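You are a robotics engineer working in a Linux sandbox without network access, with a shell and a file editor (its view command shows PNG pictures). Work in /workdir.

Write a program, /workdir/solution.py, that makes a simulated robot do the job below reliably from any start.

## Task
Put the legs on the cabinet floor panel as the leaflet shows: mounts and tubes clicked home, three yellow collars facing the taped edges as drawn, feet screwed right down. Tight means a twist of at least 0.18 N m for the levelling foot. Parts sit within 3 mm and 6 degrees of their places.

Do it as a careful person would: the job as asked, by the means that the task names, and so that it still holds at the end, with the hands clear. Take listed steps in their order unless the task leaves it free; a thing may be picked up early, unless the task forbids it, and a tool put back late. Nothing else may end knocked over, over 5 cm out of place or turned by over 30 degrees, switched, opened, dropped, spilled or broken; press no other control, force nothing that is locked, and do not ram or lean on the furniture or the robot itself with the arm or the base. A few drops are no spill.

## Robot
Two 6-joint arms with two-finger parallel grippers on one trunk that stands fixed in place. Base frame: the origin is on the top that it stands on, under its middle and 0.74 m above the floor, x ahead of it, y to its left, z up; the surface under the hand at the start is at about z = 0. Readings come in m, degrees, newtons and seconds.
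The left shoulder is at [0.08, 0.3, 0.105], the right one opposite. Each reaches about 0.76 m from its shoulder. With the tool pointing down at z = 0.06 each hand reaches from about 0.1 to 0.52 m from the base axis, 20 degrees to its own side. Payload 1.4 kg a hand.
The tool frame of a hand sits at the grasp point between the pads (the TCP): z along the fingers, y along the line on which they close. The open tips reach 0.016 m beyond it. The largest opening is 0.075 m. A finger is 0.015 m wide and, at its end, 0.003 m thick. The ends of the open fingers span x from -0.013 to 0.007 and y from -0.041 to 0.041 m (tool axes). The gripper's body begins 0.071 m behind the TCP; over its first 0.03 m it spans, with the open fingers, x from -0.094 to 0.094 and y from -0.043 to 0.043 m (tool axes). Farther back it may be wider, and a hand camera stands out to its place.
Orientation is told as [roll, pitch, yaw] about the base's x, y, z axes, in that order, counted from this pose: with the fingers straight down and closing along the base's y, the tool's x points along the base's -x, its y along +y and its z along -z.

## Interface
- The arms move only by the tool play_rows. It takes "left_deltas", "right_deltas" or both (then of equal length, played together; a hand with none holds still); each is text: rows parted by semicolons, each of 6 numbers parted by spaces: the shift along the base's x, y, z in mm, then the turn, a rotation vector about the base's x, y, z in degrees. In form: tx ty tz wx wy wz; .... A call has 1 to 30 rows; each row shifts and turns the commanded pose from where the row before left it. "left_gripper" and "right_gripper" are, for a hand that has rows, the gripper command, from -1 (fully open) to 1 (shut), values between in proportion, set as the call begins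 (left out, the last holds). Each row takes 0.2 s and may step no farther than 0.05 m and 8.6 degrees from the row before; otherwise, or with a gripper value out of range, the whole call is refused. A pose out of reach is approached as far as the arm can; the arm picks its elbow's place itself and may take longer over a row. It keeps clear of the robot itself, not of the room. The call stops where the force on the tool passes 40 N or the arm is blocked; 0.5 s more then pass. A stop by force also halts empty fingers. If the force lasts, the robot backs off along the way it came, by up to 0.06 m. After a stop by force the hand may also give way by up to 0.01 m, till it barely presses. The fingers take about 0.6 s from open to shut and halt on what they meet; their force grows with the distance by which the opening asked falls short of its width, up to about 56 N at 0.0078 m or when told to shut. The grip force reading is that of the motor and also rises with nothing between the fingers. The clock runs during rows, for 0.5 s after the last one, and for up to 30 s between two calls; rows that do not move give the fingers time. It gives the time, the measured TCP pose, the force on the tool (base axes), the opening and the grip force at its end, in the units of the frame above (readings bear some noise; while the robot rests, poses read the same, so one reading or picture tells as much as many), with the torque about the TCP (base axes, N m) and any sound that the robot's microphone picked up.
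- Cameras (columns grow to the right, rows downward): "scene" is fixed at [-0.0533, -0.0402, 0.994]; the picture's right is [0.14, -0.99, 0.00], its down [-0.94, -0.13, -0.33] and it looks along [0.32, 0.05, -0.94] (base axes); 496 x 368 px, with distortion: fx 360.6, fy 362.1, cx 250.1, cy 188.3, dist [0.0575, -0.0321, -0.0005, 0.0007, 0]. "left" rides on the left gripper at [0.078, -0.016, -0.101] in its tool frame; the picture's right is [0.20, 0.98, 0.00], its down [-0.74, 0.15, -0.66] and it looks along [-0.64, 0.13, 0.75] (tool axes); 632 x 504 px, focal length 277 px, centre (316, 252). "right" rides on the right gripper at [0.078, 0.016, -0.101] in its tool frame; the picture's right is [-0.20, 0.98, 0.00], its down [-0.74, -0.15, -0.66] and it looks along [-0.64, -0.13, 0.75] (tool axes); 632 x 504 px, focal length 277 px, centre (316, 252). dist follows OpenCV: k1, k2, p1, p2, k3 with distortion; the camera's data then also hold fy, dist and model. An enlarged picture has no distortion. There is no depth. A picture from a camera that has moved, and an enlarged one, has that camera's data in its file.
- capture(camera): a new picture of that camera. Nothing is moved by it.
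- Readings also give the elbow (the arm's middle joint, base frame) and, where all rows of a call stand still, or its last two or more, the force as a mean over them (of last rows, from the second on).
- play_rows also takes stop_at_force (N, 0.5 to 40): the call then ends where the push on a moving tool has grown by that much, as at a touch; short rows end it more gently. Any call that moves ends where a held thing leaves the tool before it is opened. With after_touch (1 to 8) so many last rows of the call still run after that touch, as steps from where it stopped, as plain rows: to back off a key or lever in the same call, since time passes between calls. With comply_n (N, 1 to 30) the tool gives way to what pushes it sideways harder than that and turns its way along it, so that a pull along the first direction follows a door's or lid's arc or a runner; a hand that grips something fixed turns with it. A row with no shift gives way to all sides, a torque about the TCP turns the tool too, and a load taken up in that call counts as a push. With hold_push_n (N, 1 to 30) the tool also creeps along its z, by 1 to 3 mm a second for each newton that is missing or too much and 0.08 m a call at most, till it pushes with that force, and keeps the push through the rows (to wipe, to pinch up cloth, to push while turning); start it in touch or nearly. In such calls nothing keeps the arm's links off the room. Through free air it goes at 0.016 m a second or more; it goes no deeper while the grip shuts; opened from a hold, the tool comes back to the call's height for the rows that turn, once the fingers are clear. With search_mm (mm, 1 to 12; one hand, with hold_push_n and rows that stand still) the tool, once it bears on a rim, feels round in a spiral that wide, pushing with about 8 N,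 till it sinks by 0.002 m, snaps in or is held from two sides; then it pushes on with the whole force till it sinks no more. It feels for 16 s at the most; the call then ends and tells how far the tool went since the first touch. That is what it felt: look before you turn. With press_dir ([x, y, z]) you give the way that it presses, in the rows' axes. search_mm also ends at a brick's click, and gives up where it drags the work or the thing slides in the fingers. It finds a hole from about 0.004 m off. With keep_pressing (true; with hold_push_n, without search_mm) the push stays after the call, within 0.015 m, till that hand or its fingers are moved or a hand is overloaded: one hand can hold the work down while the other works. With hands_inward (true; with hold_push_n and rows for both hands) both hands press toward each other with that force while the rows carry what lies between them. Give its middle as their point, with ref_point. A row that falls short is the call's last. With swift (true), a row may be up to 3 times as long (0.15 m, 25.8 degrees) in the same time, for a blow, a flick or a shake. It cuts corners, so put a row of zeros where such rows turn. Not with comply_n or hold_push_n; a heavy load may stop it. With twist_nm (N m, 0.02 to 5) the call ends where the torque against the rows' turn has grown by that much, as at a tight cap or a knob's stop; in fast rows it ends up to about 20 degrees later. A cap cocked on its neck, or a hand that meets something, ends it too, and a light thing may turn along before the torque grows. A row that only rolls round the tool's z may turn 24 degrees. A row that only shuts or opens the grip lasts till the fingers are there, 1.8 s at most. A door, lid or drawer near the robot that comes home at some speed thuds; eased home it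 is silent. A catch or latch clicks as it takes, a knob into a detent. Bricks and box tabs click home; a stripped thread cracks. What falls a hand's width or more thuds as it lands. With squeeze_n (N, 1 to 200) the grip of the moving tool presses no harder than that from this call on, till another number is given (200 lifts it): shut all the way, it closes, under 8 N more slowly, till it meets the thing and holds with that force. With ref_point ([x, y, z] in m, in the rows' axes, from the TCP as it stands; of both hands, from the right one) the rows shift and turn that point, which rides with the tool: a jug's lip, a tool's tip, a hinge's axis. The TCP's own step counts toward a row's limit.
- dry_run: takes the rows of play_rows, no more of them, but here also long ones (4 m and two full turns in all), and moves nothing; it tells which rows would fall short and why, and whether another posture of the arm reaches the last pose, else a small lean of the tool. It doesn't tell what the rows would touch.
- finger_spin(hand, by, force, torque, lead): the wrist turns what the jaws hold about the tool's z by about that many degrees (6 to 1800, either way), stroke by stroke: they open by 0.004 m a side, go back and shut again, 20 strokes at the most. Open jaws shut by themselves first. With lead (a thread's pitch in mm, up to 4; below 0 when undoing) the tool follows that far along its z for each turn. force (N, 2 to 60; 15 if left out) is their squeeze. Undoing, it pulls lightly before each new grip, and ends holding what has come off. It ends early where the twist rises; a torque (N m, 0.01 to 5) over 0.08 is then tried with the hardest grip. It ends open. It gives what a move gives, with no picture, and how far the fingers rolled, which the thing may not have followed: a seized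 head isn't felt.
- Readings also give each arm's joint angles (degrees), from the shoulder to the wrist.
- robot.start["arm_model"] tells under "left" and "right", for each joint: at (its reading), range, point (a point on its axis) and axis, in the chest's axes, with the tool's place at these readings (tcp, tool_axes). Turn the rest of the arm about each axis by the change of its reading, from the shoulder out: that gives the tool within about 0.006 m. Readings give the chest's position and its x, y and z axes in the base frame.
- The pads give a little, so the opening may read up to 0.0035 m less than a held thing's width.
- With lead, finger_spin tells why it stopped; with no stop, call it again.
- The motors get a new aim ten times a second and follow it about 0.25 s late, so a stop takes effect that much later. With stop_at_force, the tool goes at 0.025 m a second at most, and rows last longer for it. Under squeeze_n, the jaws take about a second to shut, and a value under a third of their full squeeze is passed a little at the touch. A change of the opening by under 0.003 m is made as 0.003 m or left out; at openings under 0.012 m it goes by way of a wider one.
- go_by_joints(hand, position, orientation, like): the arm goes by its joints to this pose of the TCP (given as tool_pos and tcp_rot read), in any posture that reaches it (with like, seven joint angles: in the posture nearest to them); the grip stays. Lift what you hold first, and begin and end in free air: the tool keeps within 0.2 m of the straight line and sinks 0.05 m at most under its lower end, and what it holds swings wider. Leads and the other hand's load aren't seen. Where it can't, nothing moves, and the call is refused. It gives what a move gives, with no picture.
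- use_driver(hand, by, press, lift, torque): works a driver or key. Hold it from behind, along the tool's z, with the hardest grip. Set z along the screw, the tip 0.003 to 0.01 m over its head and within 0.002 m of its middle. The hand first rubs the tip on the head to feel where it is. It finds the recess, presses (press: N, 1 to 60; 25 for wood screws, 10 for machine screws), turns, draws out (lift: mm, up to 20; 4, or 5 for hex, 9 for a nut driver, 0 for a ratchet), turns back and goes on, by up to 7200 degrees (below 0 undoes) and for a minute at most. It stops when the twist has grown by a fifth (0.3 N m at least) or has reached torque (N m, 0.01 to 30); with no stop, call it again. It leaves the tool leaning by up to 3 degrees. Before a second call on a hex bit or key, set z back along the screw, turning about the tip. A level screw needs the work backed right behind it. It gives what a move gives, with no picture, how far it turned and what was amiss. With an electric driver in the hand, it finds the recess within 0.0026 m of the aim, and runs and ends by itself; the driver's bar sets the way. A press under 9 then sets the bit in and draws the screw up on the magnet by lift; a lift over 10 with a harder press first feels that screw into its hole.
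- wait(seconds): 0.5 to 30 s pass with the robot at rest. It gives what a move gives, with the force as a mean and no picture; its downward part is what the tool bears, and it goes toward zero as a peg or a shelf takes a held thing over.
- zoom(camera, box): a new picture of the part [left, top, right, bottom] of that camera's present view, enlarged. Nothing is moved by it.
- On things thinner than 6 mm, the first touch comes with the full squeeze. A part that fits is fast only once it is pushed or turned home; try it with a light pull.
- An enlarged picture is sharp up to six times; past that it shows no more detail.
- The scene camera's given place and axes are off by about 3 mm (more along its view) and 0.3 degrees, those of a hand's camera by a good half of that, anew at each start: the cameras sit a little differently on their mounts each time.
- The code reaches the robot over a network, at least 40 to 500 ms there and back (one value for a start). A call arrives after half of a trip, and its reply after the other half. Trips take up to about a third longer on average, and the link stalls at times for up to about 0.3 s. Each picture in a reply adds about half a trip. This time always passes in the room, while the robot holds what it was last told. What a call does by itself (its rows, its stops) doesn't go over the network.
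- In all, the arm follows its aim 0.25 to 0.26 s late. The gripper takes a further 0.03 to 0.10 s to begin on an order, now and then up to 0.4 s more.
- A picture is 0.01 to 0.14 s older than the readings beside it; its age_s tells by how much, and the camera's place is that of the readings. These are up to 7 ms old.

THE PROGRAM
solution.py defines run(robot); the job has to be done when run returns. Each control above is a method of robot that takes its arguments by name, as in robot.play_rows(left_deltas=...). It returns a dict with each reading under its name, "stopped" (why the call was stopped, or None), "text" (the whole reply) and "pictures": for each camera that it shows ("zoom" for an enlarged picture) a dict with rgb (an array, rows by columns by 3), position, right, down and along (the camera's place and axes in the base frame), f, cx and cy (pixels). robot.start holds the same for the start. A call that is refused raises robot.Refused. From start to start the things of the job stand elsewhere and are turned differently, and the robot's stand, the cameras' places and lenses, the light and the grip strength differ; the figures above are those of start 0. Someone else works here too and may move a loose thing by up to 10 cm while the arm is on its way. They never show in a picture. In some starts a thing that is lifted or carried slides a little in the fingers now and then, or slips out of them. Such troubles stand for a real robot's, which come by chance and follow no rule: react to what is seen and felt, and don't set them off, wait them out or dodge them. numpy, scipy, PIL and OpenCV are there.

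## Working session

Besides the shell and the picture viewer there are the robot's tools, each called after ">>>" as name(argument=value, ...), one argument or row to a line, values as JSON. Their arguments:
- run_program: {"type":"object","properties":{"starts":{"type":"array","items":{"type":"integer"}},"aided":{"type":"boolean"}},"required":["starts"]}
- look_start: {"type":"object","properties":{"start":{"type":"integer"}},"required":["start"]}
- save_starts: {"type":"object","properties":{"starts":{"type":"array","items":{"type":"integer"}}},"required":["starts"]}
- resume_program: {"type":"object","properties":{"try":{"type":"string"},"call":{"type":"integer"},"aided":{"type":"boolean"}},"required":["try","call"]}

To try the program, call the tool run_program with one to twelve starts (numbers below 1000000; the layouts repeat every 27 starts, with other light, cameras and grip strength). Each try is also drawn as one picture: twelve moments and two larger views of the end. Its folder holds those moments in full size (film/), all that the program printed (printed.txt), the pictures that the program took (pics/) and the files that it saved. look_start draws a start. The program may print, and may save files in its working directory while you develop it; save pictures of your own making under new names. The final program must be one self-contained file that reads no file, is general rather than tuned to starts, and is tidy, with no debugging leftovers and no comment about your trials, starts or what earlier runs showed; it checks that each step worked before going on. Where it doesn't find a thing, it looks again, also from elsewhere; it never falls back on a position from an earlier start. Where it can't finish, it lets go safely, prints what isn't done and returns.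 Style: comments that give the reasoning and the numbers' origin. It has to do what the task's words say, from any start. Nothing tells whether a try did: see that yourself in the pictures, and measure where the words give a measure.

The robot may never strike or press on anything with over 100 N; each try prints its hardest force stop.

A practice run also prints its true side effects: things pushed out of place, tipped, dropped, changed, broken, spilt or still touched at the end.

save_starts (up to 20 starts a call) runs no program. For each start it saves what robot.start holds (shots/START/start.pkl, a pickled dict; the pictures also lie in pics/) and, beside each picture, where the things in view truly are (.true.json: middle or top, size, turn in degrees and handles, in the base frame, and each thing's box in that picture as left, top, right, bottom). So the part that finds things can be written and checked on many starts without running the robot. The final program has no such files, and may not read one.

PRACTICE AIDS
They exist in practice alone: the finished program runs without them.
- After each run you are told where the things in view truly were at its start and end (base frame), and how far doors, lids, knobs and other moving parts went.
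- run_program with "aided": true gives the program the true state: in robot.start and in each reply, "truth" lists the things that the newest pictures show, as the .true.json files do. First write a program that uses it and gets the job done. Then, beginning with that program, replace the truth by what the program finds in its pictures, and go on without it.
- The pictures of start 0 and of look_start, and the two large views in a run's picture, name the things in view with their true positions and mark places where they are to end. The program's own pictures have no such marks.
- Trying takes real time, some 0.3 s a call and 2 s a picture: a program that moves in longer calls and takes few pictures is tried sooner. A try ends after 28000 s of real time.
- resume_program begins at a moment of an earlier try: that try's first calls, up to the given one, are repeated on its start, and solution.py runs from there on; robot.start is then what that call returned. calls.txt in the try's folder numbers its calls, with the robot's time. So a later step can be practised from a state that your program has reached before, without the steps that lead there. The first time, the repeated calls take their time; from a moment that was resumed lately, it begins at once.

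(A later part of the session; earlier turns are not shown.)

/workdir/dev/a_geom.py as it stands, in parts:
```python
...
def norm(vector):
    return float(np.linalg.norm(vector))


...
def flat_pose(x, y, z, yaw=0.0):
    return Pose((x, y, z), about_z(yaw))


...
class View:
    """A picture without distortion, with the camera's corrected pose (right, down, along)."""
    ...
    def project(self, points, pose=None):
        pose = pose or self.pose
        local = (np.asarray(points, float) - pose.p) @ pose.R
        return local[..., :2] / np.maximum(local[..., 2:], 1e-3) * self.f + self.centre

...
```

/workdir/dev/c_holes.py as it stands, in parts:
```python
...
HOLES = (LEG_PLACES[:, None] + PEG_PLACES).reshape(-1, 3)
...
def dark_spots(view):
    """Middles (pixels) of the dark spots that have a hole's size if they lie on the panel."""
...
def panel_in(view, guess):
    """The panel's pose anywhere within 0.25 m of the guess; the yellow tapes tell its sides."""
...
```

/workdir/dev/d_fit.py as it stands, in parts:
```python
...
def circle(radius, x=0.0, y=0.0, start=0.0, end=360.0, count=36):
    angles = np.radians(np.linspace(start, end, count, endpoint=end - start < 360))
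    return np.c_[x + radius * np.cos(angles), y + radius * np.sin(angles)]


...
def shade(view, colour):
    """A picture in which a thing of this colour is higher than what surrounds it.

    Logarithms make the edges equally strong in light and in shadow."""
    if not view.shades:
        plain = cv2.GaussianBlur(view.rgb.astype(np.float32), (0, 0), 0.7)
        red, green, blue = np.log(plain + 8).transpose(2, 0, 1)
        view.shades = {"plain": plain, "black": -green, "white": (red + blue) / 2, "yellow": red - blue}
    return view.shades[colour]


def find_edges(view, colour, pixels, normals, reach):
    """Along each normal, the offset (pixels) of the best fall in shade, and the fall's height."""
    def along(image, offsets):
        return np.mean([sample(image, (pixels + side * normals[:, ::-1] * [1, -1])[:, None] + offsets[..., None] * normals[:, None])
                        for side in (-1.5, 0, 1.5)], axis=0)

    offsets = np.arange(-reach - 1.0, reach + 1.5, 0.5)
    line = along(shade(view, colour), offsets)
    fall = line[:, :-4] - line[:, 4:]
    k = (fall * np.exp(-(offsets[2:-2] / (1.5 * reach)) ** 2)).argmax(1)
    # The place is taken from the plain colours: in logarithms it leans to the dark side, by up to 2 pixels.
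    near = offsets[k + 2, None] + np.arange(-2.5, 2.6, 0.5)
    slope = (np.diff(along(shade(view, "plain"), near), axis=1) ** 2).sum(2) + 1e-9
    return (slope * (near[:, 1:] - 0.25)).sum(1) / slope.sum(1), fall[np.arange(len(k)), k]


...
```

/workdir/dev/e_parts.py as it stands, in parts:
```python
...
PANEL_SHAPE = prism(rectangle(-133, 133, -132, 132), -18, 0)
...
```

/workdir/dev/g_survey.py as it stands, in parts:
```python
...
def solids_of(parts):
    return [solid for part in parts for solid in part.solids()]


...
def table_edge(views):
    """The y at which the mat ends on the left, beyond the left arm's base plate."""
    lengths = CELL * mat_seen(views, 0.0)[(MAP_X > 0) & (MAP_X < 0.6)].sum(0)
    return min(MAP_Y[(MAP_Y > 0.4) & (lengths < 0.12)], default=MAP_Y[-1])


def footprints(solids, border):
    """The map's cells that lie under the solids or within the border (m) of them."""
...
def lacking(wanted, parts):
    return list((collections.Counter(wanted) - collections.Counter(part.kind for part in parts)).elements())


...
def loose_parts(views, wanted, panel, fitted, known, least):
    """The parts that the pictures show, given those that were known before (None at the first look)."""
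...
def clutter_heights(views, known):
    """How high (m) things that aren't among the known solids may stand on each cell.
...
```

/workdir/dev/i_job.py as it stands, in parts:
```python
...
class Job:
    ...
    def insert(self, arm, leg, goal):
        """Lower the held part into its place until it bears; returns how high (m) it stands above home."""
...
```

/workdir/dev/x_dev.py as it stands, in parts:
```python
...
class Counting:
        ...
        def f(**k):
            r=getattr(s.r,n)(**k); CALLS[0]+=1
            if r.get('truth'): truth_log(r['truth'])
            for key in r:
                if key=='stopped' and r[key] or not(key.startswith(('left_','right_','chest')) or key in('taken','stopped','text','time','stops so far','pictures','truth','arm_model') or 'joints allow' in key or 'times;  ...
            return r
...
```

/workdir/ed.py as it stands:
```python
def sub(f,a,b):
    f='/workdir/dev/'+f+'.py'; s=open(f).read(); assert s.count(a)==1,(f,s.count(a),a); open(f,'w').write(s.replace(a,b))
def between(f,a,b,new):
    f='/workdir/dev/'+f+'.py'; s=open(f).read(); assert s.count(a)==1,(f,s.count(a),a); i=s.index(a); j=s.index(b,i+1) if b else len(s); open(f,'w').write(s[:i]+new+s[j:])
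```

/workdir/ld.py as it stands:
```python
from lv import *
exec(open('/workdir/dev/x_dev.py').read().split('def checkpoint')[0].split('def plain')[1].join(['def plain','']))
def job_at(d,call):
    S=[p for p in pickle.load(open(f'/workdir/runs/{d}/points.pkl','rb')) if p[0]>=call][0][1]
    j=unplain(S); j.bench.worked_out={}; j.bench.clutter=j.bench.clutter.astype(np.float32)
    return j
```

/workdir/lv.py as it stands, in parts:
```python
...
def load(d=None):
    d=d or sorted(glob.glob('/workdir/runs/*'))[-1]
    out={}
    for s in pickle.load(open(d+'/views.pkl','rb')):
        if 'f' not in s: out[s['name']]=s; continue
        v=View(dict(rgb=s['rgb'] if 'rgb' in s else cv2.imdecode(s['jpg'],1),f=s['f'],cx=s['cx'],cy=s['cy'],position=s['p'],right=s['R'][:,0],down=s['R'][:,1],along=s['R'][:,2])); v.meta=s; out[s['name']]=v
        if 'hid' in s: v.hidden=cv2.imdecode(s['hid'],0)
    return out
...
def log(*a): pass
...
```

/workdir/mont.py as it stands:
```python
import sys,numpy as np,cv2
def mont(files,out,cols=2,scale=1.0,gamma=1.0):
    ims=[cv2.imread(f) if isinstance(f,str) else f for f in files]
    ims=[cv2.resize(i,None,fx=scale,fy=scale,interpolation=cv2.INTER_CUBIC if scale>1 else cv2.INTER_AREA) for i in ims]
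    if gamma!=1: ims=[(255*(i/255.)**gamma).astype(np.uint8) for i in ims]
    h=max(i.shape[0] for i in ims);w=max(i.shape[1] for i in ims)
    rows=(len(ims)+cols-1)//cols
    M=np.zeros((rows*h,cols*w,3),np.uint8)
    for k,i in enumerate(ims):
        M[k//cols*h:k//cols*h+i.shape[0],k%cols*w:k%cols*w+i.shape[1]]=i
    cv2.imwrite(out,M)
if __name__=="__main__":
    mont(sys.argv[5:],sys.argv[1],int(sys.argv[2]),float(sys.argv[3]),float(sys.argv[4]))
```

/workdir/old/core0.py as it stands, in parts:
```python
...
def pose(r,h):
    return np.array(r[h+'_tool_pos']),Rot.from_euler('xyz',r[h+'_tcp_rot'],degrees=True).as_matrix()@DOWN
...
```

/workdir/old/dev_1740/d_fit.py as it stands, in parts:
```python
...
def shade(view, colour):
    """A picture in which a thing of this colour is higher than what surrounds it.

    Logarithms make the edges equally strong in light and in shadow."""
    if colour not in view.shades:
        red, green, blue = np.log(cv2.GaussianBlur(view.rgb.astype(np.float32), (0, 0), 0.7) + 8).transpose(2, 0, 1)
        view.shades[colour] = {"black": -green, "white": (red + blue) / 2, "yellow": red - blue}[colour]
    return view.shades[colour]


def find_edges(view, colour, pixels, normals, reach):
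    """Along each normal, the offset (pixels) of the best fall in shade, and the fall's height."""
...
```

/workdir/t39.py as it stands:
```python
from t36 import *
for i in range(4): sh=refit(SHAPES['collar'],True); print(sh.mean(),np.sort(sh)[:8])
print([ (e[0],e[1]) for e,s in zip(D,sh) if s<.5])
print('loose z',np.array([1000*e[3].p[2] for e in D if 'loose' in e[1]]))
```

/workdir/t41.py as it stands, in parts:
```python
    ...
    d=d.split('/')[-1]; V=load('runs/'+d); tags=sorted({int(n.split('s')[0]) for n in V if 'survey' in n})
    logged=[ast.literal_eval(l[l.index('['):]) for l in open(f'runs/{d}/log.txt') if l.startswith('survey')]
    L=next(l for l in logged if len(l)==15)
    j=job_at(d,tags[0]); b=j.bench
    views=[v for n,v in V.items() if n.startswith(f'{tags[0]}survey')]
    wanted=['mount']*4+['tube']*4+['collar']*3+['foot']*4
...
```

View /workdir/runs/053_start32/film.png

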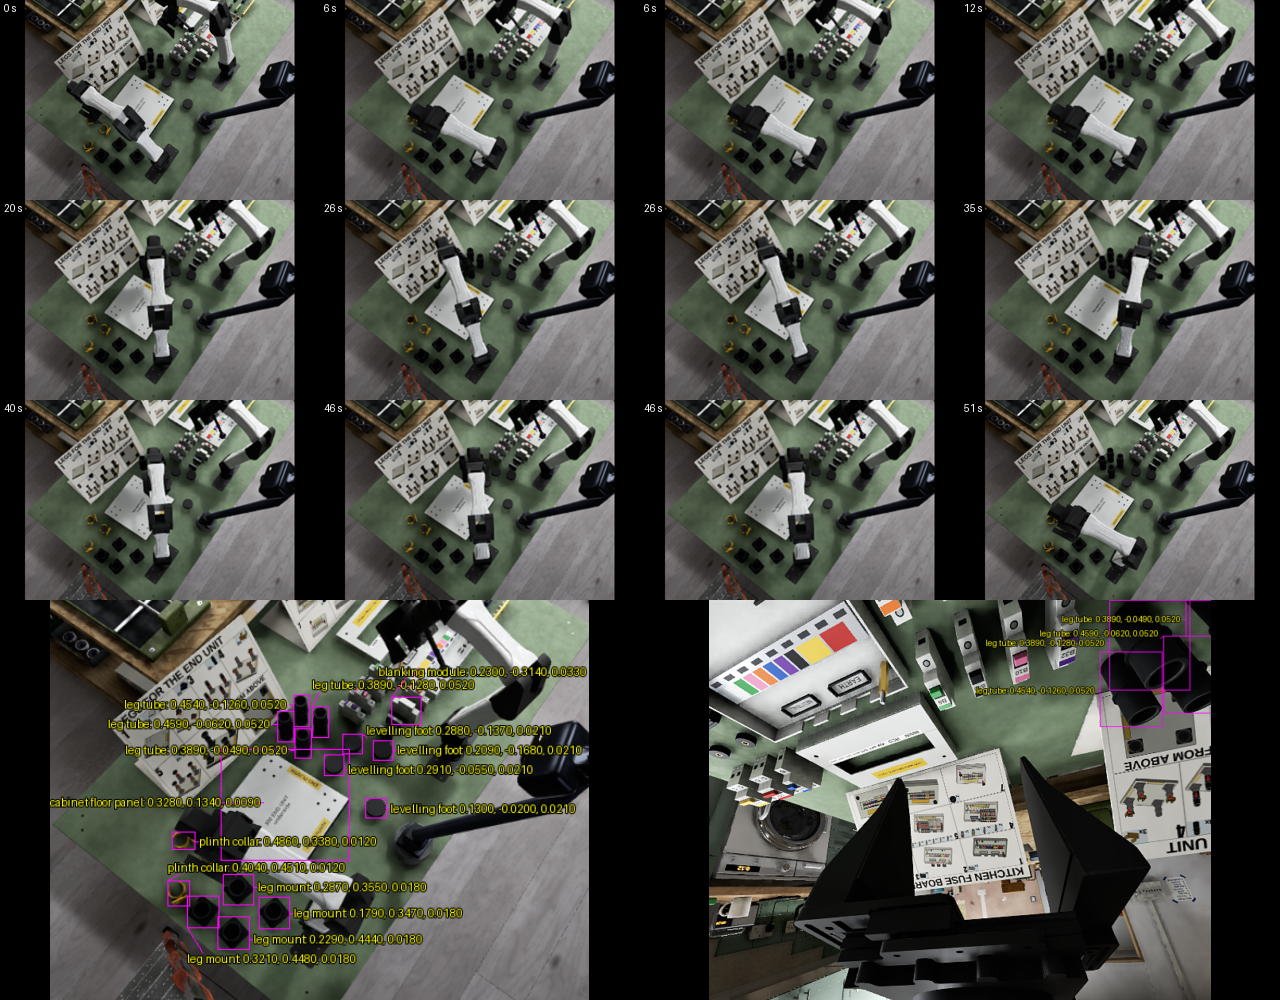

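```bash
cd /workdir && cat > t42.py <<'EOF'
from lv import *
import json
def pic(f):
    j=json.load(open(f[:-4]+'.json')); j['rgb']=cv2.imread(f)[:,:,::-1]; return j
if __name__=='__main__':
    ims=[]
    for n in ('006','007','008','009','021','022','023'):
        j=pic(f'runs/053_start32/pics/{n}_zoom.png')
        if n=='006': print({k:v for k,v in j.items() if k!='rgb'})
        v=View(j); s=dark_spots(v); im=v.rgb[:,:,::-1].copy()
        true=flat_pose(.328,.134,.018,3)
        for u in s: cv2.circle(im,(int(u[0]),int(u[1])),5,(0,0,255),1)
        p=panel_in(v,flat_pose(.32,.09,.018))
        if p is not None:
            for u in v.project(p(HOLES)): cv2.circle(im,(int(u[0]),int(u[1])),2,(255,128,0),-1)
        print(n,len(s),v.f,p and (p.p,p.yaw)); ims.append(im)
    mont(ims,'v/a.png',3,1.2)
EOF
python3 t42.py; sed -n '/^@ 5[0-9][0-9]/,$p' runs/053_start40/log.txt | grep -v rival | cut -c1-220 | head -40
```

```text
{'position': [-0.0509, 0.4705, 1.347], 'right': [-0.8037, -0.595, 0.0], 'down': [-0.5542, 0.7487, -0.3637], 'along': [0.2164, -0.2923, -0.9315], 'f': 870.8, 'cx': 293.6, 'cy': 175.2, 'age_s': 0.118}
006 36 870.8 (array([0.34, 0.14, 0.02]), np.float64(2.0))
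007 14 1361.4 (array([0.34, 0.13, 0.02]), np.float64(2.0))
008 36 610.3 (array([0.34, 0.13, 0.02]), np.float64(2.0))
009 16 1361.4 (array([0.34, 0.13, 0.02]), np.float64(2.0))
021 38 498.9 None
022 33 870.8 (array([ 0.34, -0.05,  0.02]), np.float64(2.0))
023 19 1465.7 (array([ 0.34, -0.05,  0.02]), np.float64(2.0))
@ 515 cpu 100 real 2007
MOVE collar 2 left 2.3 [467.56 333.    -0.37] lean 30 t 924.4 plans 0 (0, 0) goal [193.41 -36.91  84.  ] 0
   loose 0.99 0.28 [-1.33  0.29  1.07] -0.1
   grip 0.0426 [-1.9 -0.9 -0.4] [-0.48  0.19  0.15]
   held 1.0 0.14 [ 0.14 -0.22 -0.43] [0.22 0.04 0.22] y -0.2
   panel 0.83 1.35 [0.33 0.11 0.39] 0.14
   aim (0, 0) [ 0.15 -0.37 45.02]
   sunk 49 [ 0.9   0.42 -0.58] [-1.3 -3.3  7.4]
   home -0.2 [-1.3 -3.3  7.4] 8
@ 543 cpu 104 real 2119
   panel 0.93 1.26 [ 0.63 -0.53  0.11] -0.13
   fitted collar 0 0.98 0.19 [ 0.1  -0.   -0.81] 0.2
   collar 0 0.2 0.0
@ 547 cpu 104 real 2132
   panel 0.87 2.51 [ 0.76  0.44 -0.38] 0.04
   fitted collar 2 1.0 0.19 [ 0.07  0.21 -1.21] 0.1
   collar 2 0.1 0.0
@ 549 cpu 104 real 2138
TROUBLE there is no clear way
@ 550 cpu 104 real 2143
   panel again [282.07  56.71  18.  ] 0.5 0.8
survey 4 4 0.404 [('f', 137, -146, 0), ('f', 308, -139, -1), ('f', 228, -234, 0), ('f', 275, -289, 0)]
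TROUBLE there is no clear way
@ 581 cpu 109 real 2231
   panel again [282.07  56.72  18.  ] 0.5 0.8
survey 4 4 0.404 [('f', 137, -146, -1), ('f', 308, -139, -1), ('f', 228, -234, 0), ('f', 275, -290, 0)]
TROUBLE there is no clear way
@ 612 cpu 113 real 2323
   panel again [282.07  56.72  18.  ] 0.5 0.8
survey 4 4 0.404 [('f', 137, -147, -1), ('f', 307, -139, -1), ('f', 228, -234, 0), ('f', 275, -290, 0)]
TROUBLE there is no clear way
@ 643 cpu 118 real 2417
   panel again [282.07  56.72  18.  ] 0.5 0.8
survey 4 4 0.404 [('f', 137, -146, -1), ('f', 308, -139, -1), ('f', 228, -234, 0), ('f', 275, -290, 0)]
TROUBLE there is no clear way
end 676 cpu 123 real 2515
```

View /workdir/v/a.png

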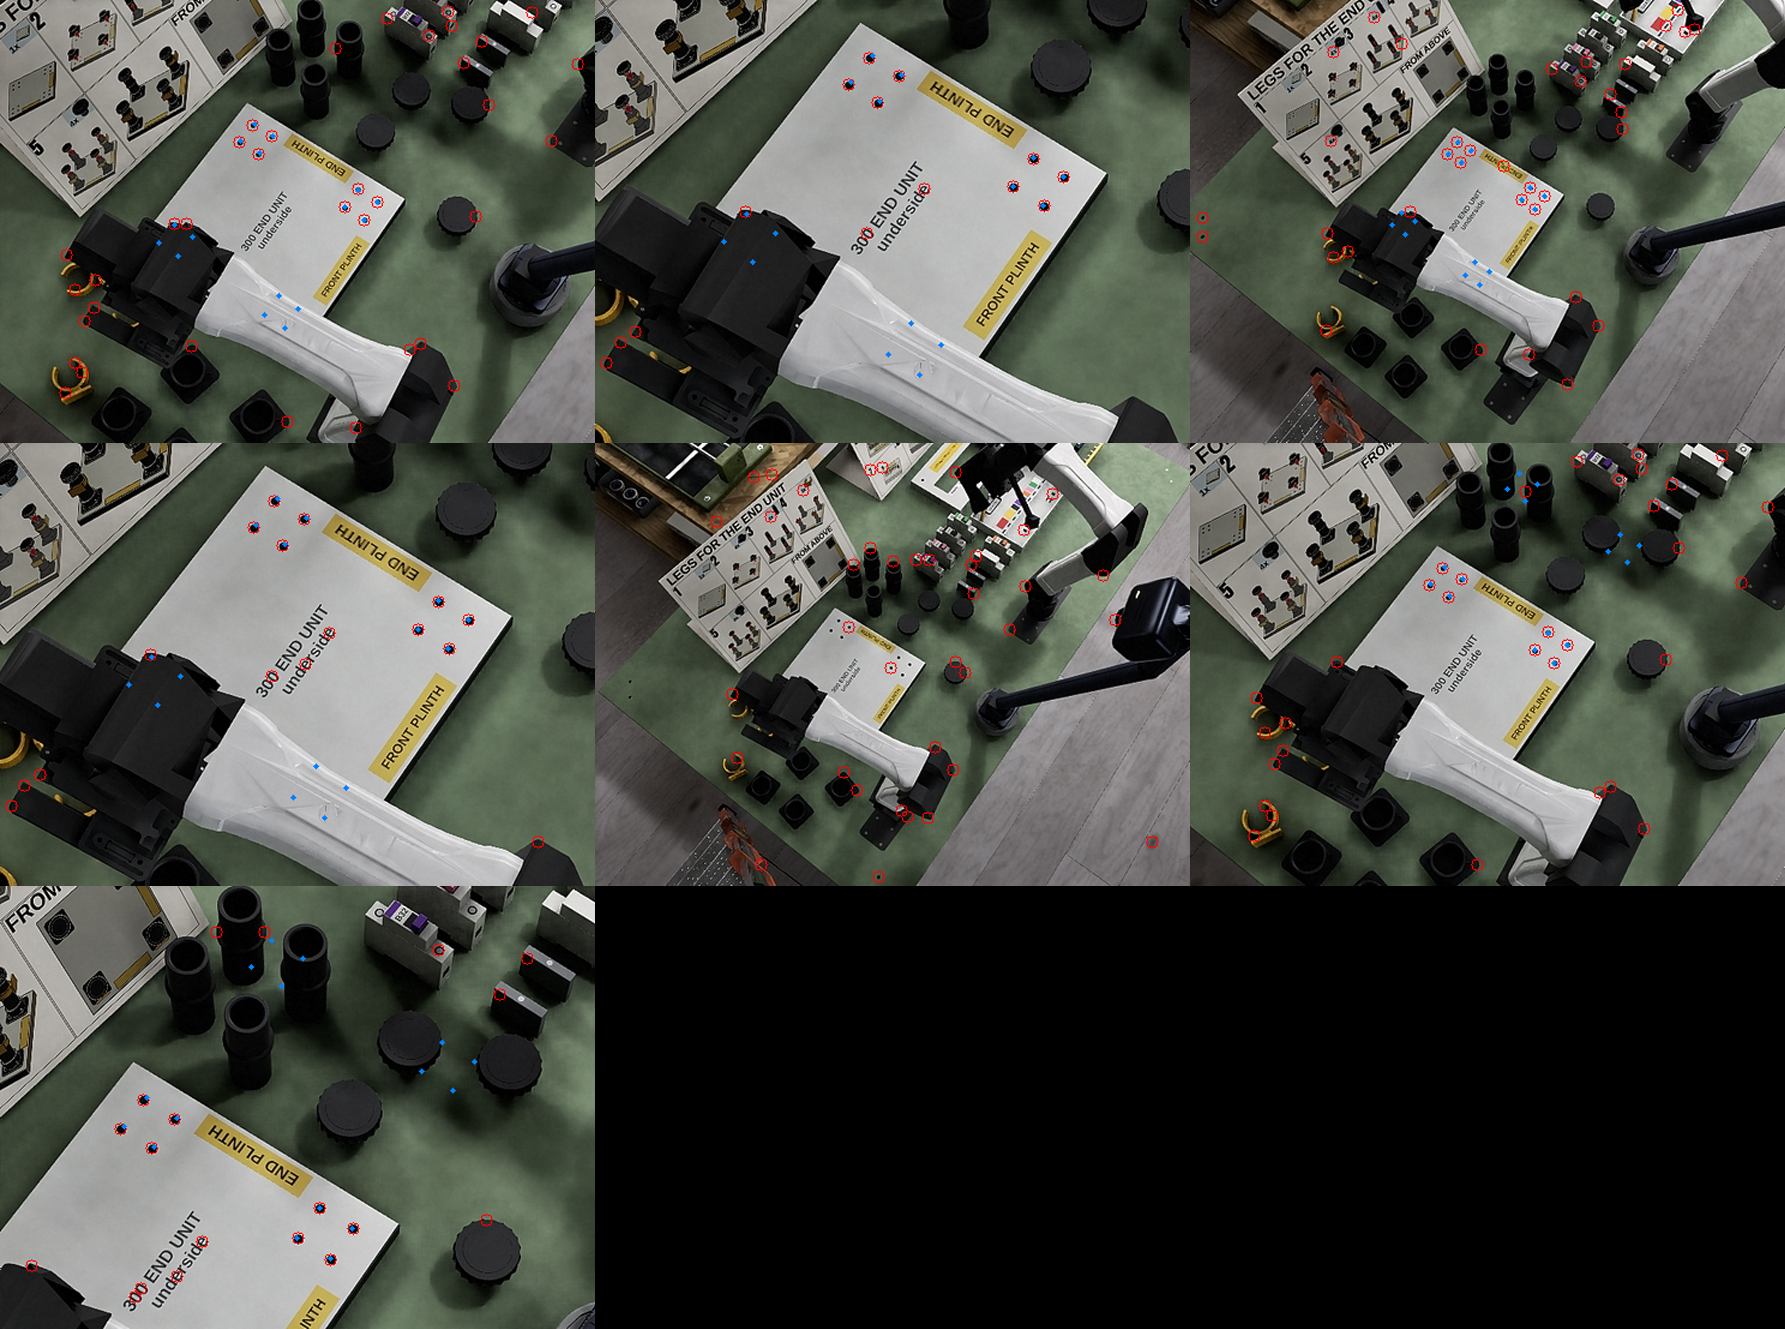

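>>> save_starts(
  starts=[54,55,56,57,58,59,60,61,62,63,64,65,66,67,68,69,70,71,72,73],
)

```text
shots/54: start.pkl, pics/000_scene.true.json, pics/000_right.true.json, pics/000_left.true.json
shots/55: start.pkl, pics/000_scene.true.json, pics/000_right.true.json, pics/000_left.true.json
shots/56: start.pkl, pics/000_scene.true.json, pics/000_right.true.json, pics/000_left.true.json
shots/57: start.pkl, pics/000_scene.true.json, pics/000_right.true.json, pics/000_left.true.json
shots/58: start.pkl, pics/000_scene.true.json, pics/000_right.true.json, pics/000_left.true.json
shots/59: start.pkl, pics/000_scene.true.json, pics/000_right.true.json, pics/000_left.true.json
shots/60: start.pkl, pics/000_scene.true.json, pics/000_right.true.json, pics/000_left.true.json
shots/61: start.pkl, pics/000_scene.true.json, pics/000_right.true.json, pics/000_left.true.json
shots/62: start.pkl, pics/000_scene.true.json, pics/000_right.true.json, pics/000_left.true.json
shots/63: start.pkl, pics/000_scene.true.json, pics/000_right.true.json, pics/000_left.true.json
shots/64: start.pkl, pics/000_scene.true.json, pics/000_right.true.json, pics/000_left.true.json
shots/65: start.pkl, pics/000_scene.true.json, pics/000_right.true.json, pics/000_left.true.json
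shots/66: start.pkl, pics/000_scene.true.json, pics/000_right.true.json, pics/000_left.true.json
shots/67: start.pkl, pics/000_scene.true.json, pics/000_right.true.json, pics/000_left.true.json
shots/68: start.pkl, pics/000_scene.true.json, pics/000_right.true.json, pics/000_left.true.json
shots/69: start.pkl, pics/000_scene.true.json, pics/000_right.true.json, pics/000_left.true.json
shots/70: start.pkl, pics/000_scene.true.json, pics/000_right.true.json, pics/000_left.true.json
shots/71: start.pkl, pics/000_scene.true.json, pics/000_right.true.json, pics/000_left.true.json
shots/72: start.pkl, pics/000_scene.true.json, pics/000_right.true.json, pics/000_left.true.json
shots/73: start.pkl, pics/000_scene.true.json, pics/000_right.true.json, pics/000_left.true.json
```

>>> save_starts(
  starts=[81,82,83,84,85,86,87,88,89,90,91,92,93,94,95,96,97,98,99,100],
)

```text
shots/81: start.pkl, pics/000_scene.true.json, pics/000_right.true.json, pics/000_left.true.json
shots/82: start.pkl, pics/000_scene.true.json, pics/000_right.true.json, pics/000_left.true.json
shots/83: start.pkl, pics/000_scene.true.json, pics/000_right.true.json, pics/000_left.true.json
shots/84: start.pkl, pics/000_scene.true.json, pics/000_right.true.json, pics/000_left.true.json
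shots/85: start.pkl, pics/000_scene.true.json, pics/000_right.true.json, pics/000_left.true.json
shots/86: start.pkl, pics/000_scene.true.json, pics/000_right.true.json, pics/000_left.true.json
shots/87: start.pkl, pics/000_scene.true.json, pics/000_right.true.json, pics/000_left.true.json
shots/88: start.pkl, pics/000_scene.true.json, pics/000_right.true.json, pics/000_left.true.json
shots/89: start.pkl, pics/000_scene.true.json, pics/000_right.true.json, pics/000_left.true.json
shots/90: start.pkl, pics/000_scene.true.json, pics/000_right.true.json, pics/000_left.true.json
shots/91: start.pkl, pics/000_scene.true.json, pics/000_right.true.json, pics/000_left.true.json
shots/92: start.pkl, pics/000_scene.true.json, pics/000_right.true.json, pics/000_left.true.json
shots/93: start.pkl, pics/000_scene.true.json, pics/000_right.true.json, pics/000_left.true.json
shots/94: start.pkl, pics/000_scene.true.json, pics/000_right.true.json, pics/000_left.true.json
shots/95: start.pkl, pics/000_scene.true.json, pics/000_right.true.json, pics/000_left.true.json
shots/96: start.pkl, pics/000_scene.true.json, pics/000_right.true.json, pics/000_left.true.json
shots/97: start.pkl, pics/000_scene.true.json, pics/000_right.true.json, pics/000_left.true.json
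shots/98: start.pkl, pics/000_scene.true.json, pics/000_right.true.json, pics/000_left.true.json
shots/99: start.pkl, pics/000_scene.true.json, pics/000_right.true.json, pics/000_left.true.json
shots/100: start.pkl, pics/000_scene.true.json, pics/000_right.true.json, pics/000_left.true.json
```

```bash
cd /workdir && cat runs/053_start41/printed.txt; ls -la runs/053_start41 | head -20; ls runs/053_start41/pics | tail -4; free -m; nproc; cat /sys/fs/cgroup/memory.max /sys/fs/cgroup/memory.events /sys/fs/cgroup/memory.peak 2>/dev/null; dmesg 2>/dev/null | tail -5; grep -h "^end" runs/053_*/log.txt; cat dev/b_kin.py
```

```text
total 2172
drwxr-xr-x   4 agent agent    4096 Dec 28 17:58 .
drwxr-xr-x 114 agent agent    4096 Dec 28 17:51 ..
-rw-r--r--   1 agent agent    1955 Jan  1  1970 calls.txt
drwxr-xr-x   2 agent agent    4096 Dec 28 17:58 film
-rw-r--r--   1 agent agent 1731870 Jan  1  1970 film.png
-rw-r--r--   1 agent agent    7257 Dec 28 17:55 log.txt
drwxr-xr-x   2 agent agent    4096 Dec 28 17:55 pics
-rw-r--r--   1 agent agent  336006 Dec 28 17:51 points.pkl
-rw-r--r--   1 agent agent       0 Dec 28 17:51 printed.txt
-rw-r--r--   1 agent agent  119570 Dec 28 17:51 solution.py
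123_right.json
123_right.png
125_right.json
125_right.png
               total        used        free      shared  buff/cache   available
Mem:            3984         391        3478          13         354        3592
Swap:              0           0           0
2
end 1103 cpu 130 real 4273
end 1092 cpu 134 real 4426
end 1041 cpu 126 real 4269
end 1147 cpu 178 real 4989
end 41 cpu 2 real 100
end 1022 cpu 114 real 4258
end 1012 cpu 109 real 4024
end 1262 cpu 180 real 5501
end 1082 cpu 156 real 4425
end 676 cpu 123 real 2515
end 1082 cpu 145 real 4258


JOINTS = [0, 1, 3, 4, 5, 6]    # the third of the seven readings is a joint that this arm lacks


class Kinematics:
    """The nominal arm of robot.start["arm_model"] and its errors, learnt from pictures."""

    # Errors: 6 joint offsets, 4 sags (rad per N m, joints 2 to 5), 6 backlashes, the arm's
    # stand (shift, tilt) and the camera's seat (shift, turn). Means and spreads are those of
    # hand-camera measurements of this arm; the seat's are the ones that the manual gives.
    ERROR_MEAN = np.r_[np.zeros(6), np.radians([0.04, 0.08, 0.24, 0.28]),
                       np.radians([-0.13, -0.01, -0.01, 0, -0.06, -0.04]),
                       0, 0, 0, 0, np.radians(-0.9), 0, np.zeros(6)]
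    ERROR_SPREAD = np.r_[np.radians([1.0, 0.7, 0.7, 2.0, 2.0, 3.0]), np.radians([0.03, 0.06, 0.08, 0.2]),
                         np.radians([0.03] * 6), 0.02, 0.012, 0.005, np.radians([0.4, 0.4, 0.6]),
                         [0.002] * 3, np.radians([0.17] * 3)]

    def __init__(self, model, chest):
        self.q0 = np.radians(model["at"])[JOINTS]
        self.limits = np.radians(model["range"])[JOINTS]
        self.points = np.array(model["point"])[JOINTS] + chest
        self.axes = np.array(model["axis"])[JOINTS]
        self.axes /= np.linalg.norm(self.axes, axis=1)[:, None]
        axes = Rotation.from_matrix(np.array(model["tool_axes"]).T).as_matrix()
        self.home = Pose(np.array(model["tcp"]) + chest, axes)
        self.base = self.points[0]
        self.cross = self.points[5] + self.axes[5] * ((self.points[4] - self.points[5]) @ self.axes[5])
        self.errors = self.ERROR_MEAN.copy()
        self.jaws = Pose()    # the middle between the pads lies up to 2.5 mm beside the TCP that is read

    def forward(self, q):
        """The tool's pose, and each joint's axis and a point on it."""
        R, t = np.eye(3), np.zeros(3)
        axes, points = np.empty((6, 3)), np.empty((6, 3))
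        for i in range(6):
            axes[i], points[i] = R @ self.axes[i], R @ self.points[i] + t
            R = R @ rot(self.axes[i] * (q[i] - self.q0[i]))
            t = points[i] - R @ self.points[i]
        return Pose(R @ self.home.p + t, R @ self.home.R), axes, points

    def inverse(self, pose):
        """Joint angles for a pose as the motors read it (elbow up), or None.

        Joints 2 to 4 are parallel, and the last two axes meet in the arm's plane."""
        (spin, pitch, _, _, swing, roll), (_, shoulder, elbow, wrist, _, _) = self.axes, self.points
        target = (pose * self.home.inv())(self.cross)
        d1 = angle_about(spin, self.cross - self.base, target - self.base)
        back = rot(-spin * d1)
        turn = back @ pose.R @ self.home.R.T
        d234 = angle_about(pitch, roll, turn @ roll)
        tipped = rot(pitch * d234)
        d5 = angle_about(swing, roll, tipped.T @ turn @ roll)
        d6 = angle_about(roll, swing, rot(-swing * d5) @ tipped.T @ turn @ swing)
        span = self.base + back @ (target - self.base) - tipped @ (self.cross - wrist) - shoulder
        upper, fore = elbow - shoulder, wrist - elbow
        cosine = (span @ span - upper @ upper - fore @ fore) / (2 * norm(upper) * norm(fore))
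        if abs(cosine) > 1:
            return None
        d3 = np.arccos(cosine) - angle_about(pitch, upper, fore)
        d2 = angle_about(pitch, upper + rot(pitch * d3) @ fore, span)
        return self.q0 + wrap(np.array([d1, d2, d3, d234 - d2 - d3, d5, d6]), 2 * np.pi)

    def jacobian(self, q):
        tool, axes, points = self.forward(q)
        return np.vstack([np.cross(axes, tool.p - points).T, axes.T])

    def margin(self, q):
        """Degrees to the nearest joint limit."""
        if q is None:
            return -np.inf
        return np.degrees(min((q - self.limits[:, 0]).min(), (self.limits[:, 1] - q).min()))

    def gravity_torques(self, q):
        """From rough link masses (kg); only the shape matters, the sag factors are fitted."""
        tool, axes, at = self.forward(q)
        centres = np.array([(at[1] + at[2]) / 2, (at[2] + at[3]) / 2, (at[3] + at[4]) / 2, at[5],
                            tool.p - 0.11 * tool.R[:, 2]])
        weights = 9.81 * np.array([1.4, 1.0, 0.45, 0.4, 0.6])
        torques = np.zeros(6)
        for i in range(1, 6):
            moment = weights[i - 1:] @ (centres[i - 1:] - at[i])
            torques[i] = axes[i, 1] * moment[0] - axes[i, 0] * moment[1]
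        return torques

    def correction(self, q, direction, errors=None, torques=None):
        """The motion that takes the tool from where it is read to where it is."""
        e = self.errors if errors is None else errors
        torques = self.gravity_torques(q) if torques is None else torques
        bend = e[:6] + e[10:16] * direction
        bend[1:5] += e[6:10] * torques[1:5]
        stand = Pose().turned_about(self.base, rot(e[19:22])).shifted(e[16:19])
        return stand * self.forward(q + bend)[0] * self.forward(q)[0].inv()

    def camera_seat(self, errors=None):
        e = self.errors if errors is None else errors
        return Pose(e[22:25], rot(e[25:28]))

    def solve(self, pose):
        """Joint readings at which the tool truly has this pose, or None."""
        pose = pose * self.jaws.inv()
        q = self.inverse(pose)
        for _ in range(2):
            if q is not None:
                q = self.inverse(self.correction(q, 0.0).inv() * pose)
        return q

    def true_pose(self, q):
        return self.correction(q, 0.0) * self.forward(q)[0] * self.jaws

    def calibrate(self, shots):
        """Fit the errors to shots: (q, direction, given camera pose, seen pose, its weights).

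        Returns each shot's misfit in standard deviations."""
        torques = [self.gravity_torques(shot[0]) for shot in shots]

        def misfit(x):
            e = self.ERROR_MEAN + x * self.ERROR_SPREAD
            seat = self.camera_seat(e)
            return np.concatenate([weights @ seen.twist_to(self.correction(q, direction, e, torque) * given * seat)
                                   for (q, direction, given, seen, weights), torque in zip(shots, torques)])

        x, trust = (self.errors - self.ERROR_MEAN) / self.ERROR_SPREAD, np.ones(6 * len(shots))
        for _ in range(3):
            misses = misfit(x)
            rows = np.array([misfit(x + 0.01 * unit) - misses for unit in np.eye(len(x))]).T / 0.01
            for _ in range(4):    # a shot that disagrees with the others loses its weight
                step = np.linalg.solve(rows.T * trust @ rows + np.eye(len(x)), -rows.T * trust @ misses - x)
                sizes = np.sqrt(((misses + rows @ step).reshape(-1, 6) ** 2).mean(axis=1))
                trust = np.repeat(1 / (1 + (sizes / 2) ** 2), 6)
            x = x + step
        self.errors = self.ERROR_MEAN + x * self.ERROR_SPREAD
        return sizes
```

```bash
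cd /workdir && python3 - <<'EOF'
import cv2
from mont import mont
ims=[]
for s in (99,72,64,12,92,83,63,55,61):
    im=cv2.imread(f'shots/{s}/pics/000_scene.png'); cv2.putText(im,str(s),(5,22),0,.7,(0,0,255),2); ims.append(im)
mont(ims,'v/a.png',3,1.25)
EOF
```

```text
(no output)
```

View /workdir/v/a.png

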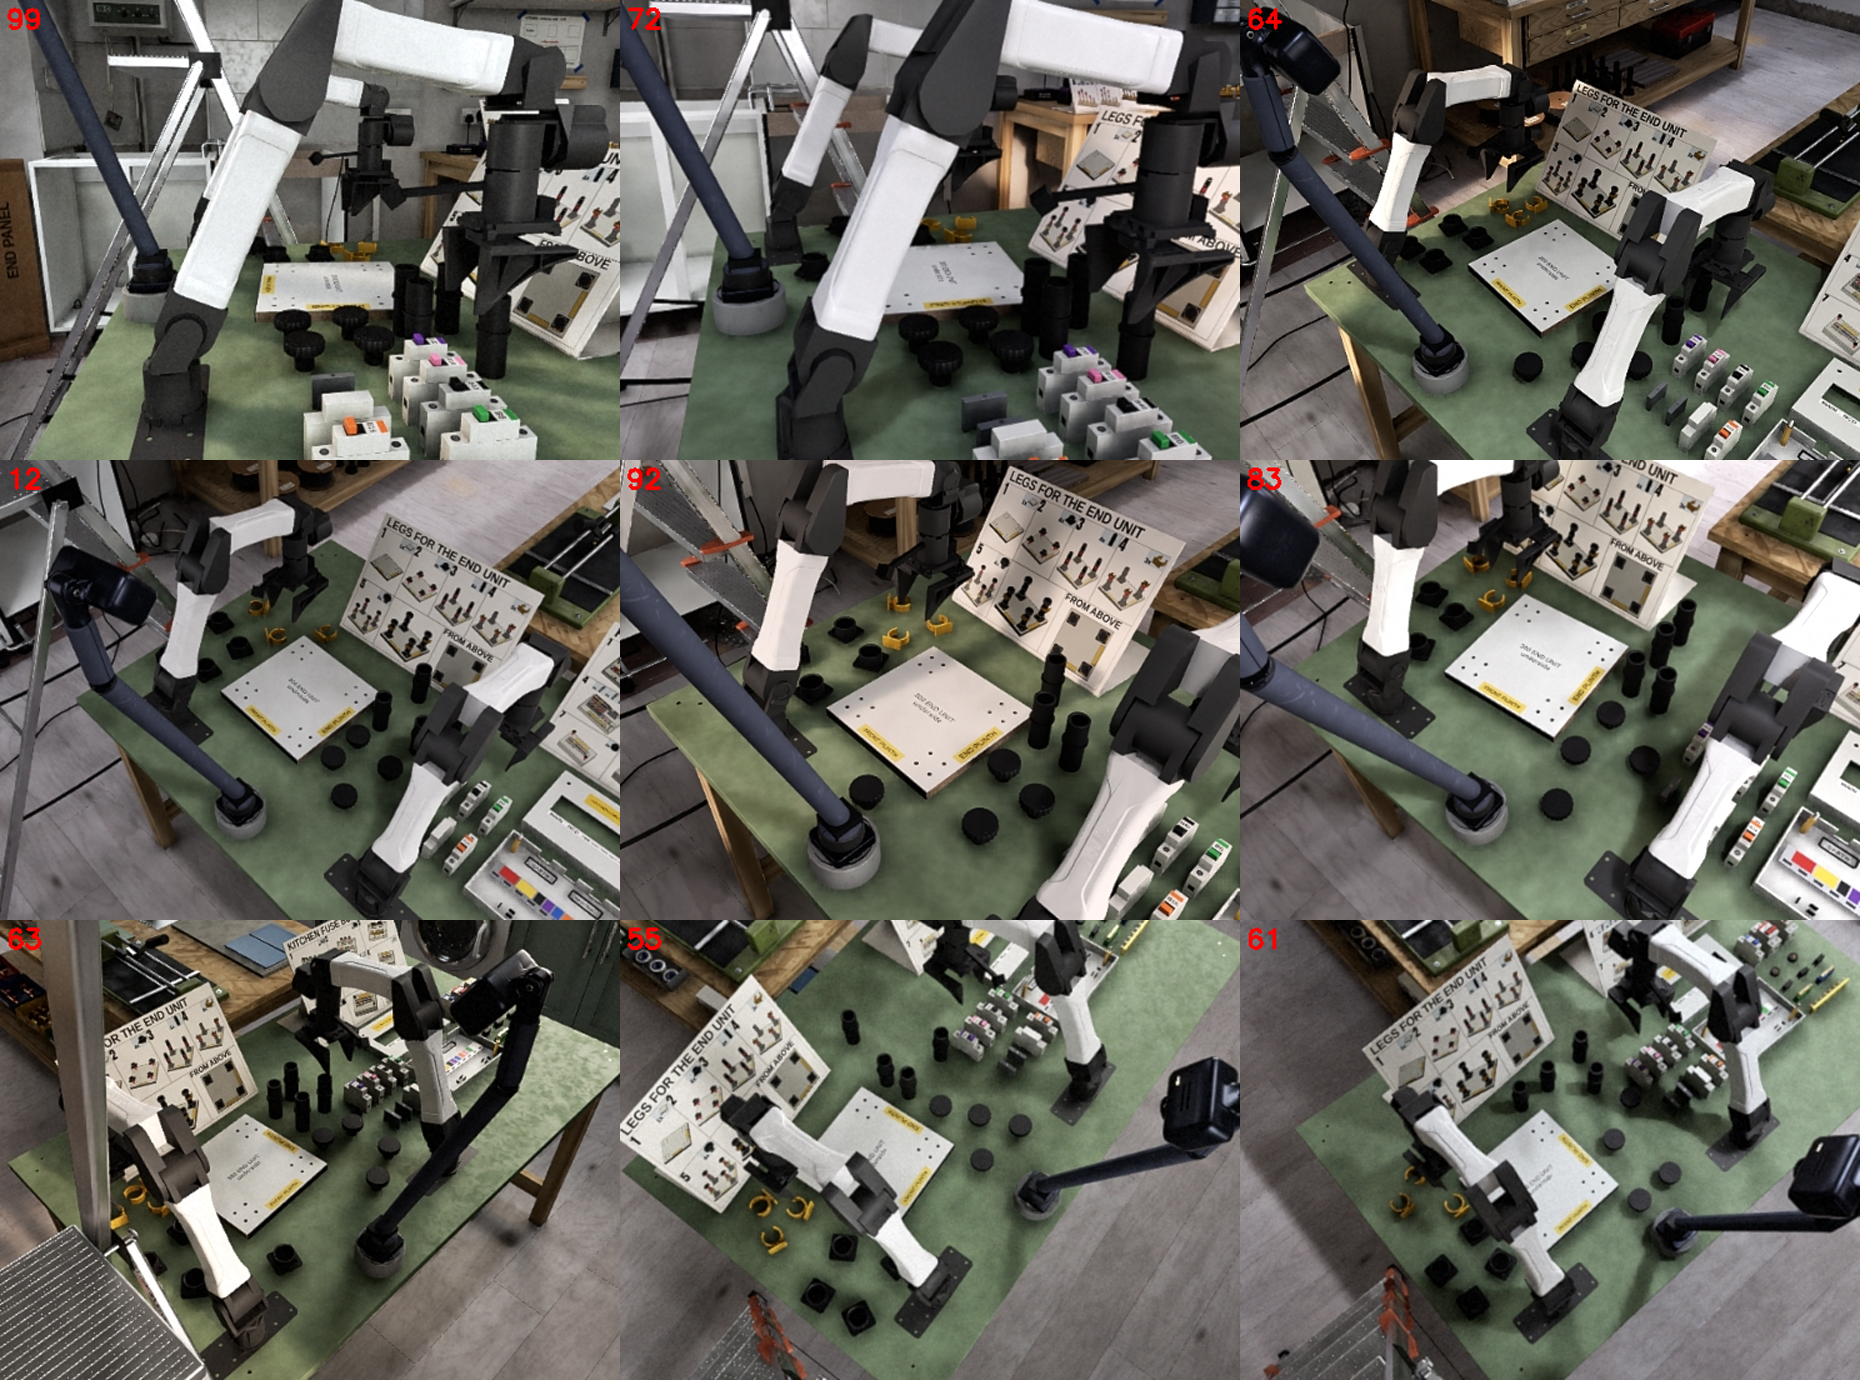

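```bash
cd /workdir && cat > /tmp/ed7.py <<'EOF'
import sys; sys.path.insert(0,'/workdir')
from ed import *
between('d_fit','    if not view.shades:','def find_edges(','''    if colour not in view.shades:
        red, green, blue = np.log(cv2.GaussianBlur(view.rgb.astype(np.float32), (0, 0), 0.7) + 8).transpose(2, 0, 1)
        view.shades[colour] = {"black": -green, "white": (red + blue) / 2, "yellow": red - blue}[colour]
    return view.shades[colour]


''')
sub('d_fit','along(shade(view, "plain"), near)','along(view.rgb, near)')
EOF
python3 /tmp/ed7.py; python3 t43.py; python3 t39.py | head -4; cat > t44.py <<'EOF'
import time,ast
from ld import *
for d in sys.argv[1:]:
    d=d.split('/')[-1]
    try: V=load('runs/'+d)
    except Exception: continue
    tags=sorted({int(n.split('s')[0]) for n in V if 'survey' in n})
    if not tags: continue
    logged=[ast.literal_eval(l[l.index('['):]) for l in open(f'runs/{d}/log.txt') if l.startswith('survey')]
    L=next(l for l in logged if len(l)==15)
    j=job_at(d,tags[0]); b=j.bench
    allv=[v for n,v in V.items() if n.startswith(f'{tags[0]}survey')][:30]; del V
    wanted=['mount']*4+['tube']*4+['collar']*3+['foot']*4; out=[]
    for views in (allv,[v for v in allv if v.rgb.shape[0]>400]):
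        F=loose_parts(views,wanted,b.panel,[],None,1.25)
        errs=[min(norm(1000*p.pose.p-q[1:4]) for q in L if q[0]==p.kind[0]) for p in F]
        C=clutter_heights(views,solids_of(F)+[b.panel(PANEL_SHAPE)])
        near=footprints(solids_of(F),.06)
        out.append(f'{len(F)} err {np.max(errs):.1f} edge {table_edge(views):.3f} clutter {(C[near]>.02).mean():.3f} {lacking(wanted,F)}')
    print(d,' | '.join(out),flush=True)
EOF
(python3 t44.py runs/046_* > /tmp/a1.txt 2>&1 &) ; python3 t44.py runs/053_*; sleep 30; cat /tmp/a1.txt; grep -B3 "isn't where it was" runs/053_*/log.txt runs/046_*/log.txt | grep -v "^--" | cut -c1-170
```

```text
start 93 MB
loaded 500 MB
survey 571 MB
clutter 572 MB
0.9131111410561572 [0.13 0.68 0.69 0.7  0.72 0.73 0.75 0.76]
0.9166003222880739 [0.13 0.68 0.73 0.75 0.76 0.76 0.77 0.8 ]
0.9194530439510774 [0.13 0.71 0.73 0.73 0.75 0.76 0.8  0.8 ]
0.9190977930687787 [0.13 0.73 0.73 0.74 0.75 0.76 0.79 0.8 ]
053_start27 15 err 0.8 edge 0.408 clutter 0.102 [] | 15 err 0.8 edge 0.408 clutter 0.102 []
053_start28 15 err 0.8 edge 0.516 clutter 0.083 [] | 15 err 0.9 edge 0.516 clutter 0.085 []
053_start29 15 err 0.8 edge 0.508 clutter 0.110 [] | 15 err 0.8 edge 0.508 clutter 0.113 []
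053_start30 14 err 2.7 edge 0.408 clutter 0.072 ['foot'] | 15 err 2.8 edge 0.408 clutter 0.072 []
053_start34 15 err 0.7 edge 0.512 clutter 0.099 [] | 15 err 0.7 edge 0.512 clutter 0.105 []
053_start35 15 err 0.7 edge 0.408 clutter 0.099 [] | 15 err 0.9 edge 0.408 clutter 0.098 []
053_start36 15 err 3.0 edge 0.412 clutter 0.069 [] | 15 err 3.0 edge 0.412 clutter 0.073 []
053_start39 15 err 0.9 edge 0.516 clutter 0.131 [] | 15 err 0.9 edge 0.516 clutter 0.135 []
053_start40 15 err 0.6 edge 0.404 clutter 0.067 [] | 15 err 0.6 edge 0.404 clutter 0.071 []
053_start46 15 err 0.8 edge 0.408 clutter 0.075 [] | 15 err 0.8 edge 0.408 clutter 0.075 []
046_start10 15 err 2.0 edge 0.412 clutter 0.097 [] | 15 err 2.0 edge 0.412 clutter 0.098 []
046_start11 15 err 1.6 edge 0.504 clutter 0.069 [] | 15 err 1.6 edge 0.504 clutter 0.070 []
046_start15 15 err 2.2 edge 0.508 clutter 0.097 [] | 15 err 2.2 edge 0.508 clutter 0.097 []
046_start16 15 err 2.3 edge 0.404 clutter 0.092 [] | 15 err 2.3 edge 0.404 clutter 0.092 []
046_start17 15 err 1.3 edge 0.412 clutter 0.059 [] | 15 err 1.3 edge 0.412 clutter 0.060 []
046_start18 15 err 1.2 edge 0.408 clutter 0.050 [] | 15 err 1.5 edge 0.408 clutter 0.050 []
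046_start19 15 err 3.4 edge 0.408 clutter 0.072 [] | 15 err 3.4 edge 0.408 clutter 0.072 []
046_start3 15 err 2.3 edge 0.408 clutter 0.073 [] | 15 err 2.3 edge 0.408 clutter 0.073 []
046_start4 15 err 1.9 edge 0.408 clutter 0.061 [] | 15 err 1.9 edge 0.408 clutter 0.061 []
046_start6 15 err 1.8 edge 0.412 clutter 0.092 [] | 15 err 1.8 edge 0.412 clutter 0.093 []
046_start7 15 err 4.4 edge 0.512 clutter 0.089 [] | 15 err 4.4 edge 0.512 clutter 0.090 []
runs/053_start28/log.txt-@ 629 cpu 91 real 2476
runs/053_start28/log.txt-MOVE foot 3 left 0.2 [303.53 -38.97   0.17] lean 8 t 1076.9 plans 0 (0, 0) goal [256.75 240.22 100.  ] 0
runs/053_start28/log.txt-   loose 0.0 0.17 [0. 0. 0.] 0.0
runs/053_start28/log.txt:TROUBLE a foot isn't where it was
runs/053_start36/log.txt-@ 430 cpu 81 real 1877
runs/053_start36/log.txt-MOVE collar 0 left 3.4 [339.09 232.26   0.  ] lean 35 t 878.4 plans 0 (0, 0) goal [456.98 -41.47  84.  ] 0
runs/053_start36/log.txt-   loose 0.14 0.27 [ 1.38 -6.84  2.92] 18.9
runs/053_start36/log.txt:TROUBLE a collar isn't where it was
runs/053_start39/log.txt-survey 15 15 0.516 [('c', 493, 241, 0), ('c', 396, 320, -1), ('c', 425, 441, -1), ('t', 368, -43, 1), ('m', 295, 354, -1), ('t', 376, -144, 2), (
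runs/053_start39/log.txt-MOVE mount 2 left 0.2 [294.99 353.78  -1.04] lean 0 t 86.1 plans 0 (0, 0) goal [210.35  52.07   9.  ] 0
runs/053_start39/log.txt-   loose 0.12 0.24 [2.67 0.91 0.34] 4.8
runs/053_start39/log.txt:TROUBLE a mount isn't where it was
runs/046_start16/log.txt-@ 475 cpu 102 real 924
runs/046_start16/log.txt-MOVE foot 2 right 0.5 [ 236.53 -279.58   -0.42] lean 8 t 670.0 plans 0
runs/046_start16/log.txt-   loose 0.09 0.17 [ 0.6  -2.71 -0.25] 0.8
runs/046_start16/log.txt:TROUBLE a foot isn't where it was
runs/046_start19/log.txt-@ 127 cpu 41 real 344
runs/046_start19/log.txt-MOVE mount 3 left 0.4 [236.   320.94  -0.8 ] lean 8 t 207.1 plans 0
runs/046_start19/log.txt-   loose 0.08 0.22 [-2.71 -1.05 -0.2 ] -7.2
runs/046_start19/log.txt:TROUBLE a mount isn't where it was
runs/046_start6/log.txt-@ 412 cpu 85 real 807
runs/046_start6/log.txt-MOVE collar 2 left 0.7 [429.73 223.32   1.41] lean 15 t 596.5 plans 0
runs/046_start6/log.txt-   loose 0.14 0.26 [ 7.11 -5.88  1.13] 8.6
runs/046_start6/log.txt:TROUBLE a collar isn't where it was
```

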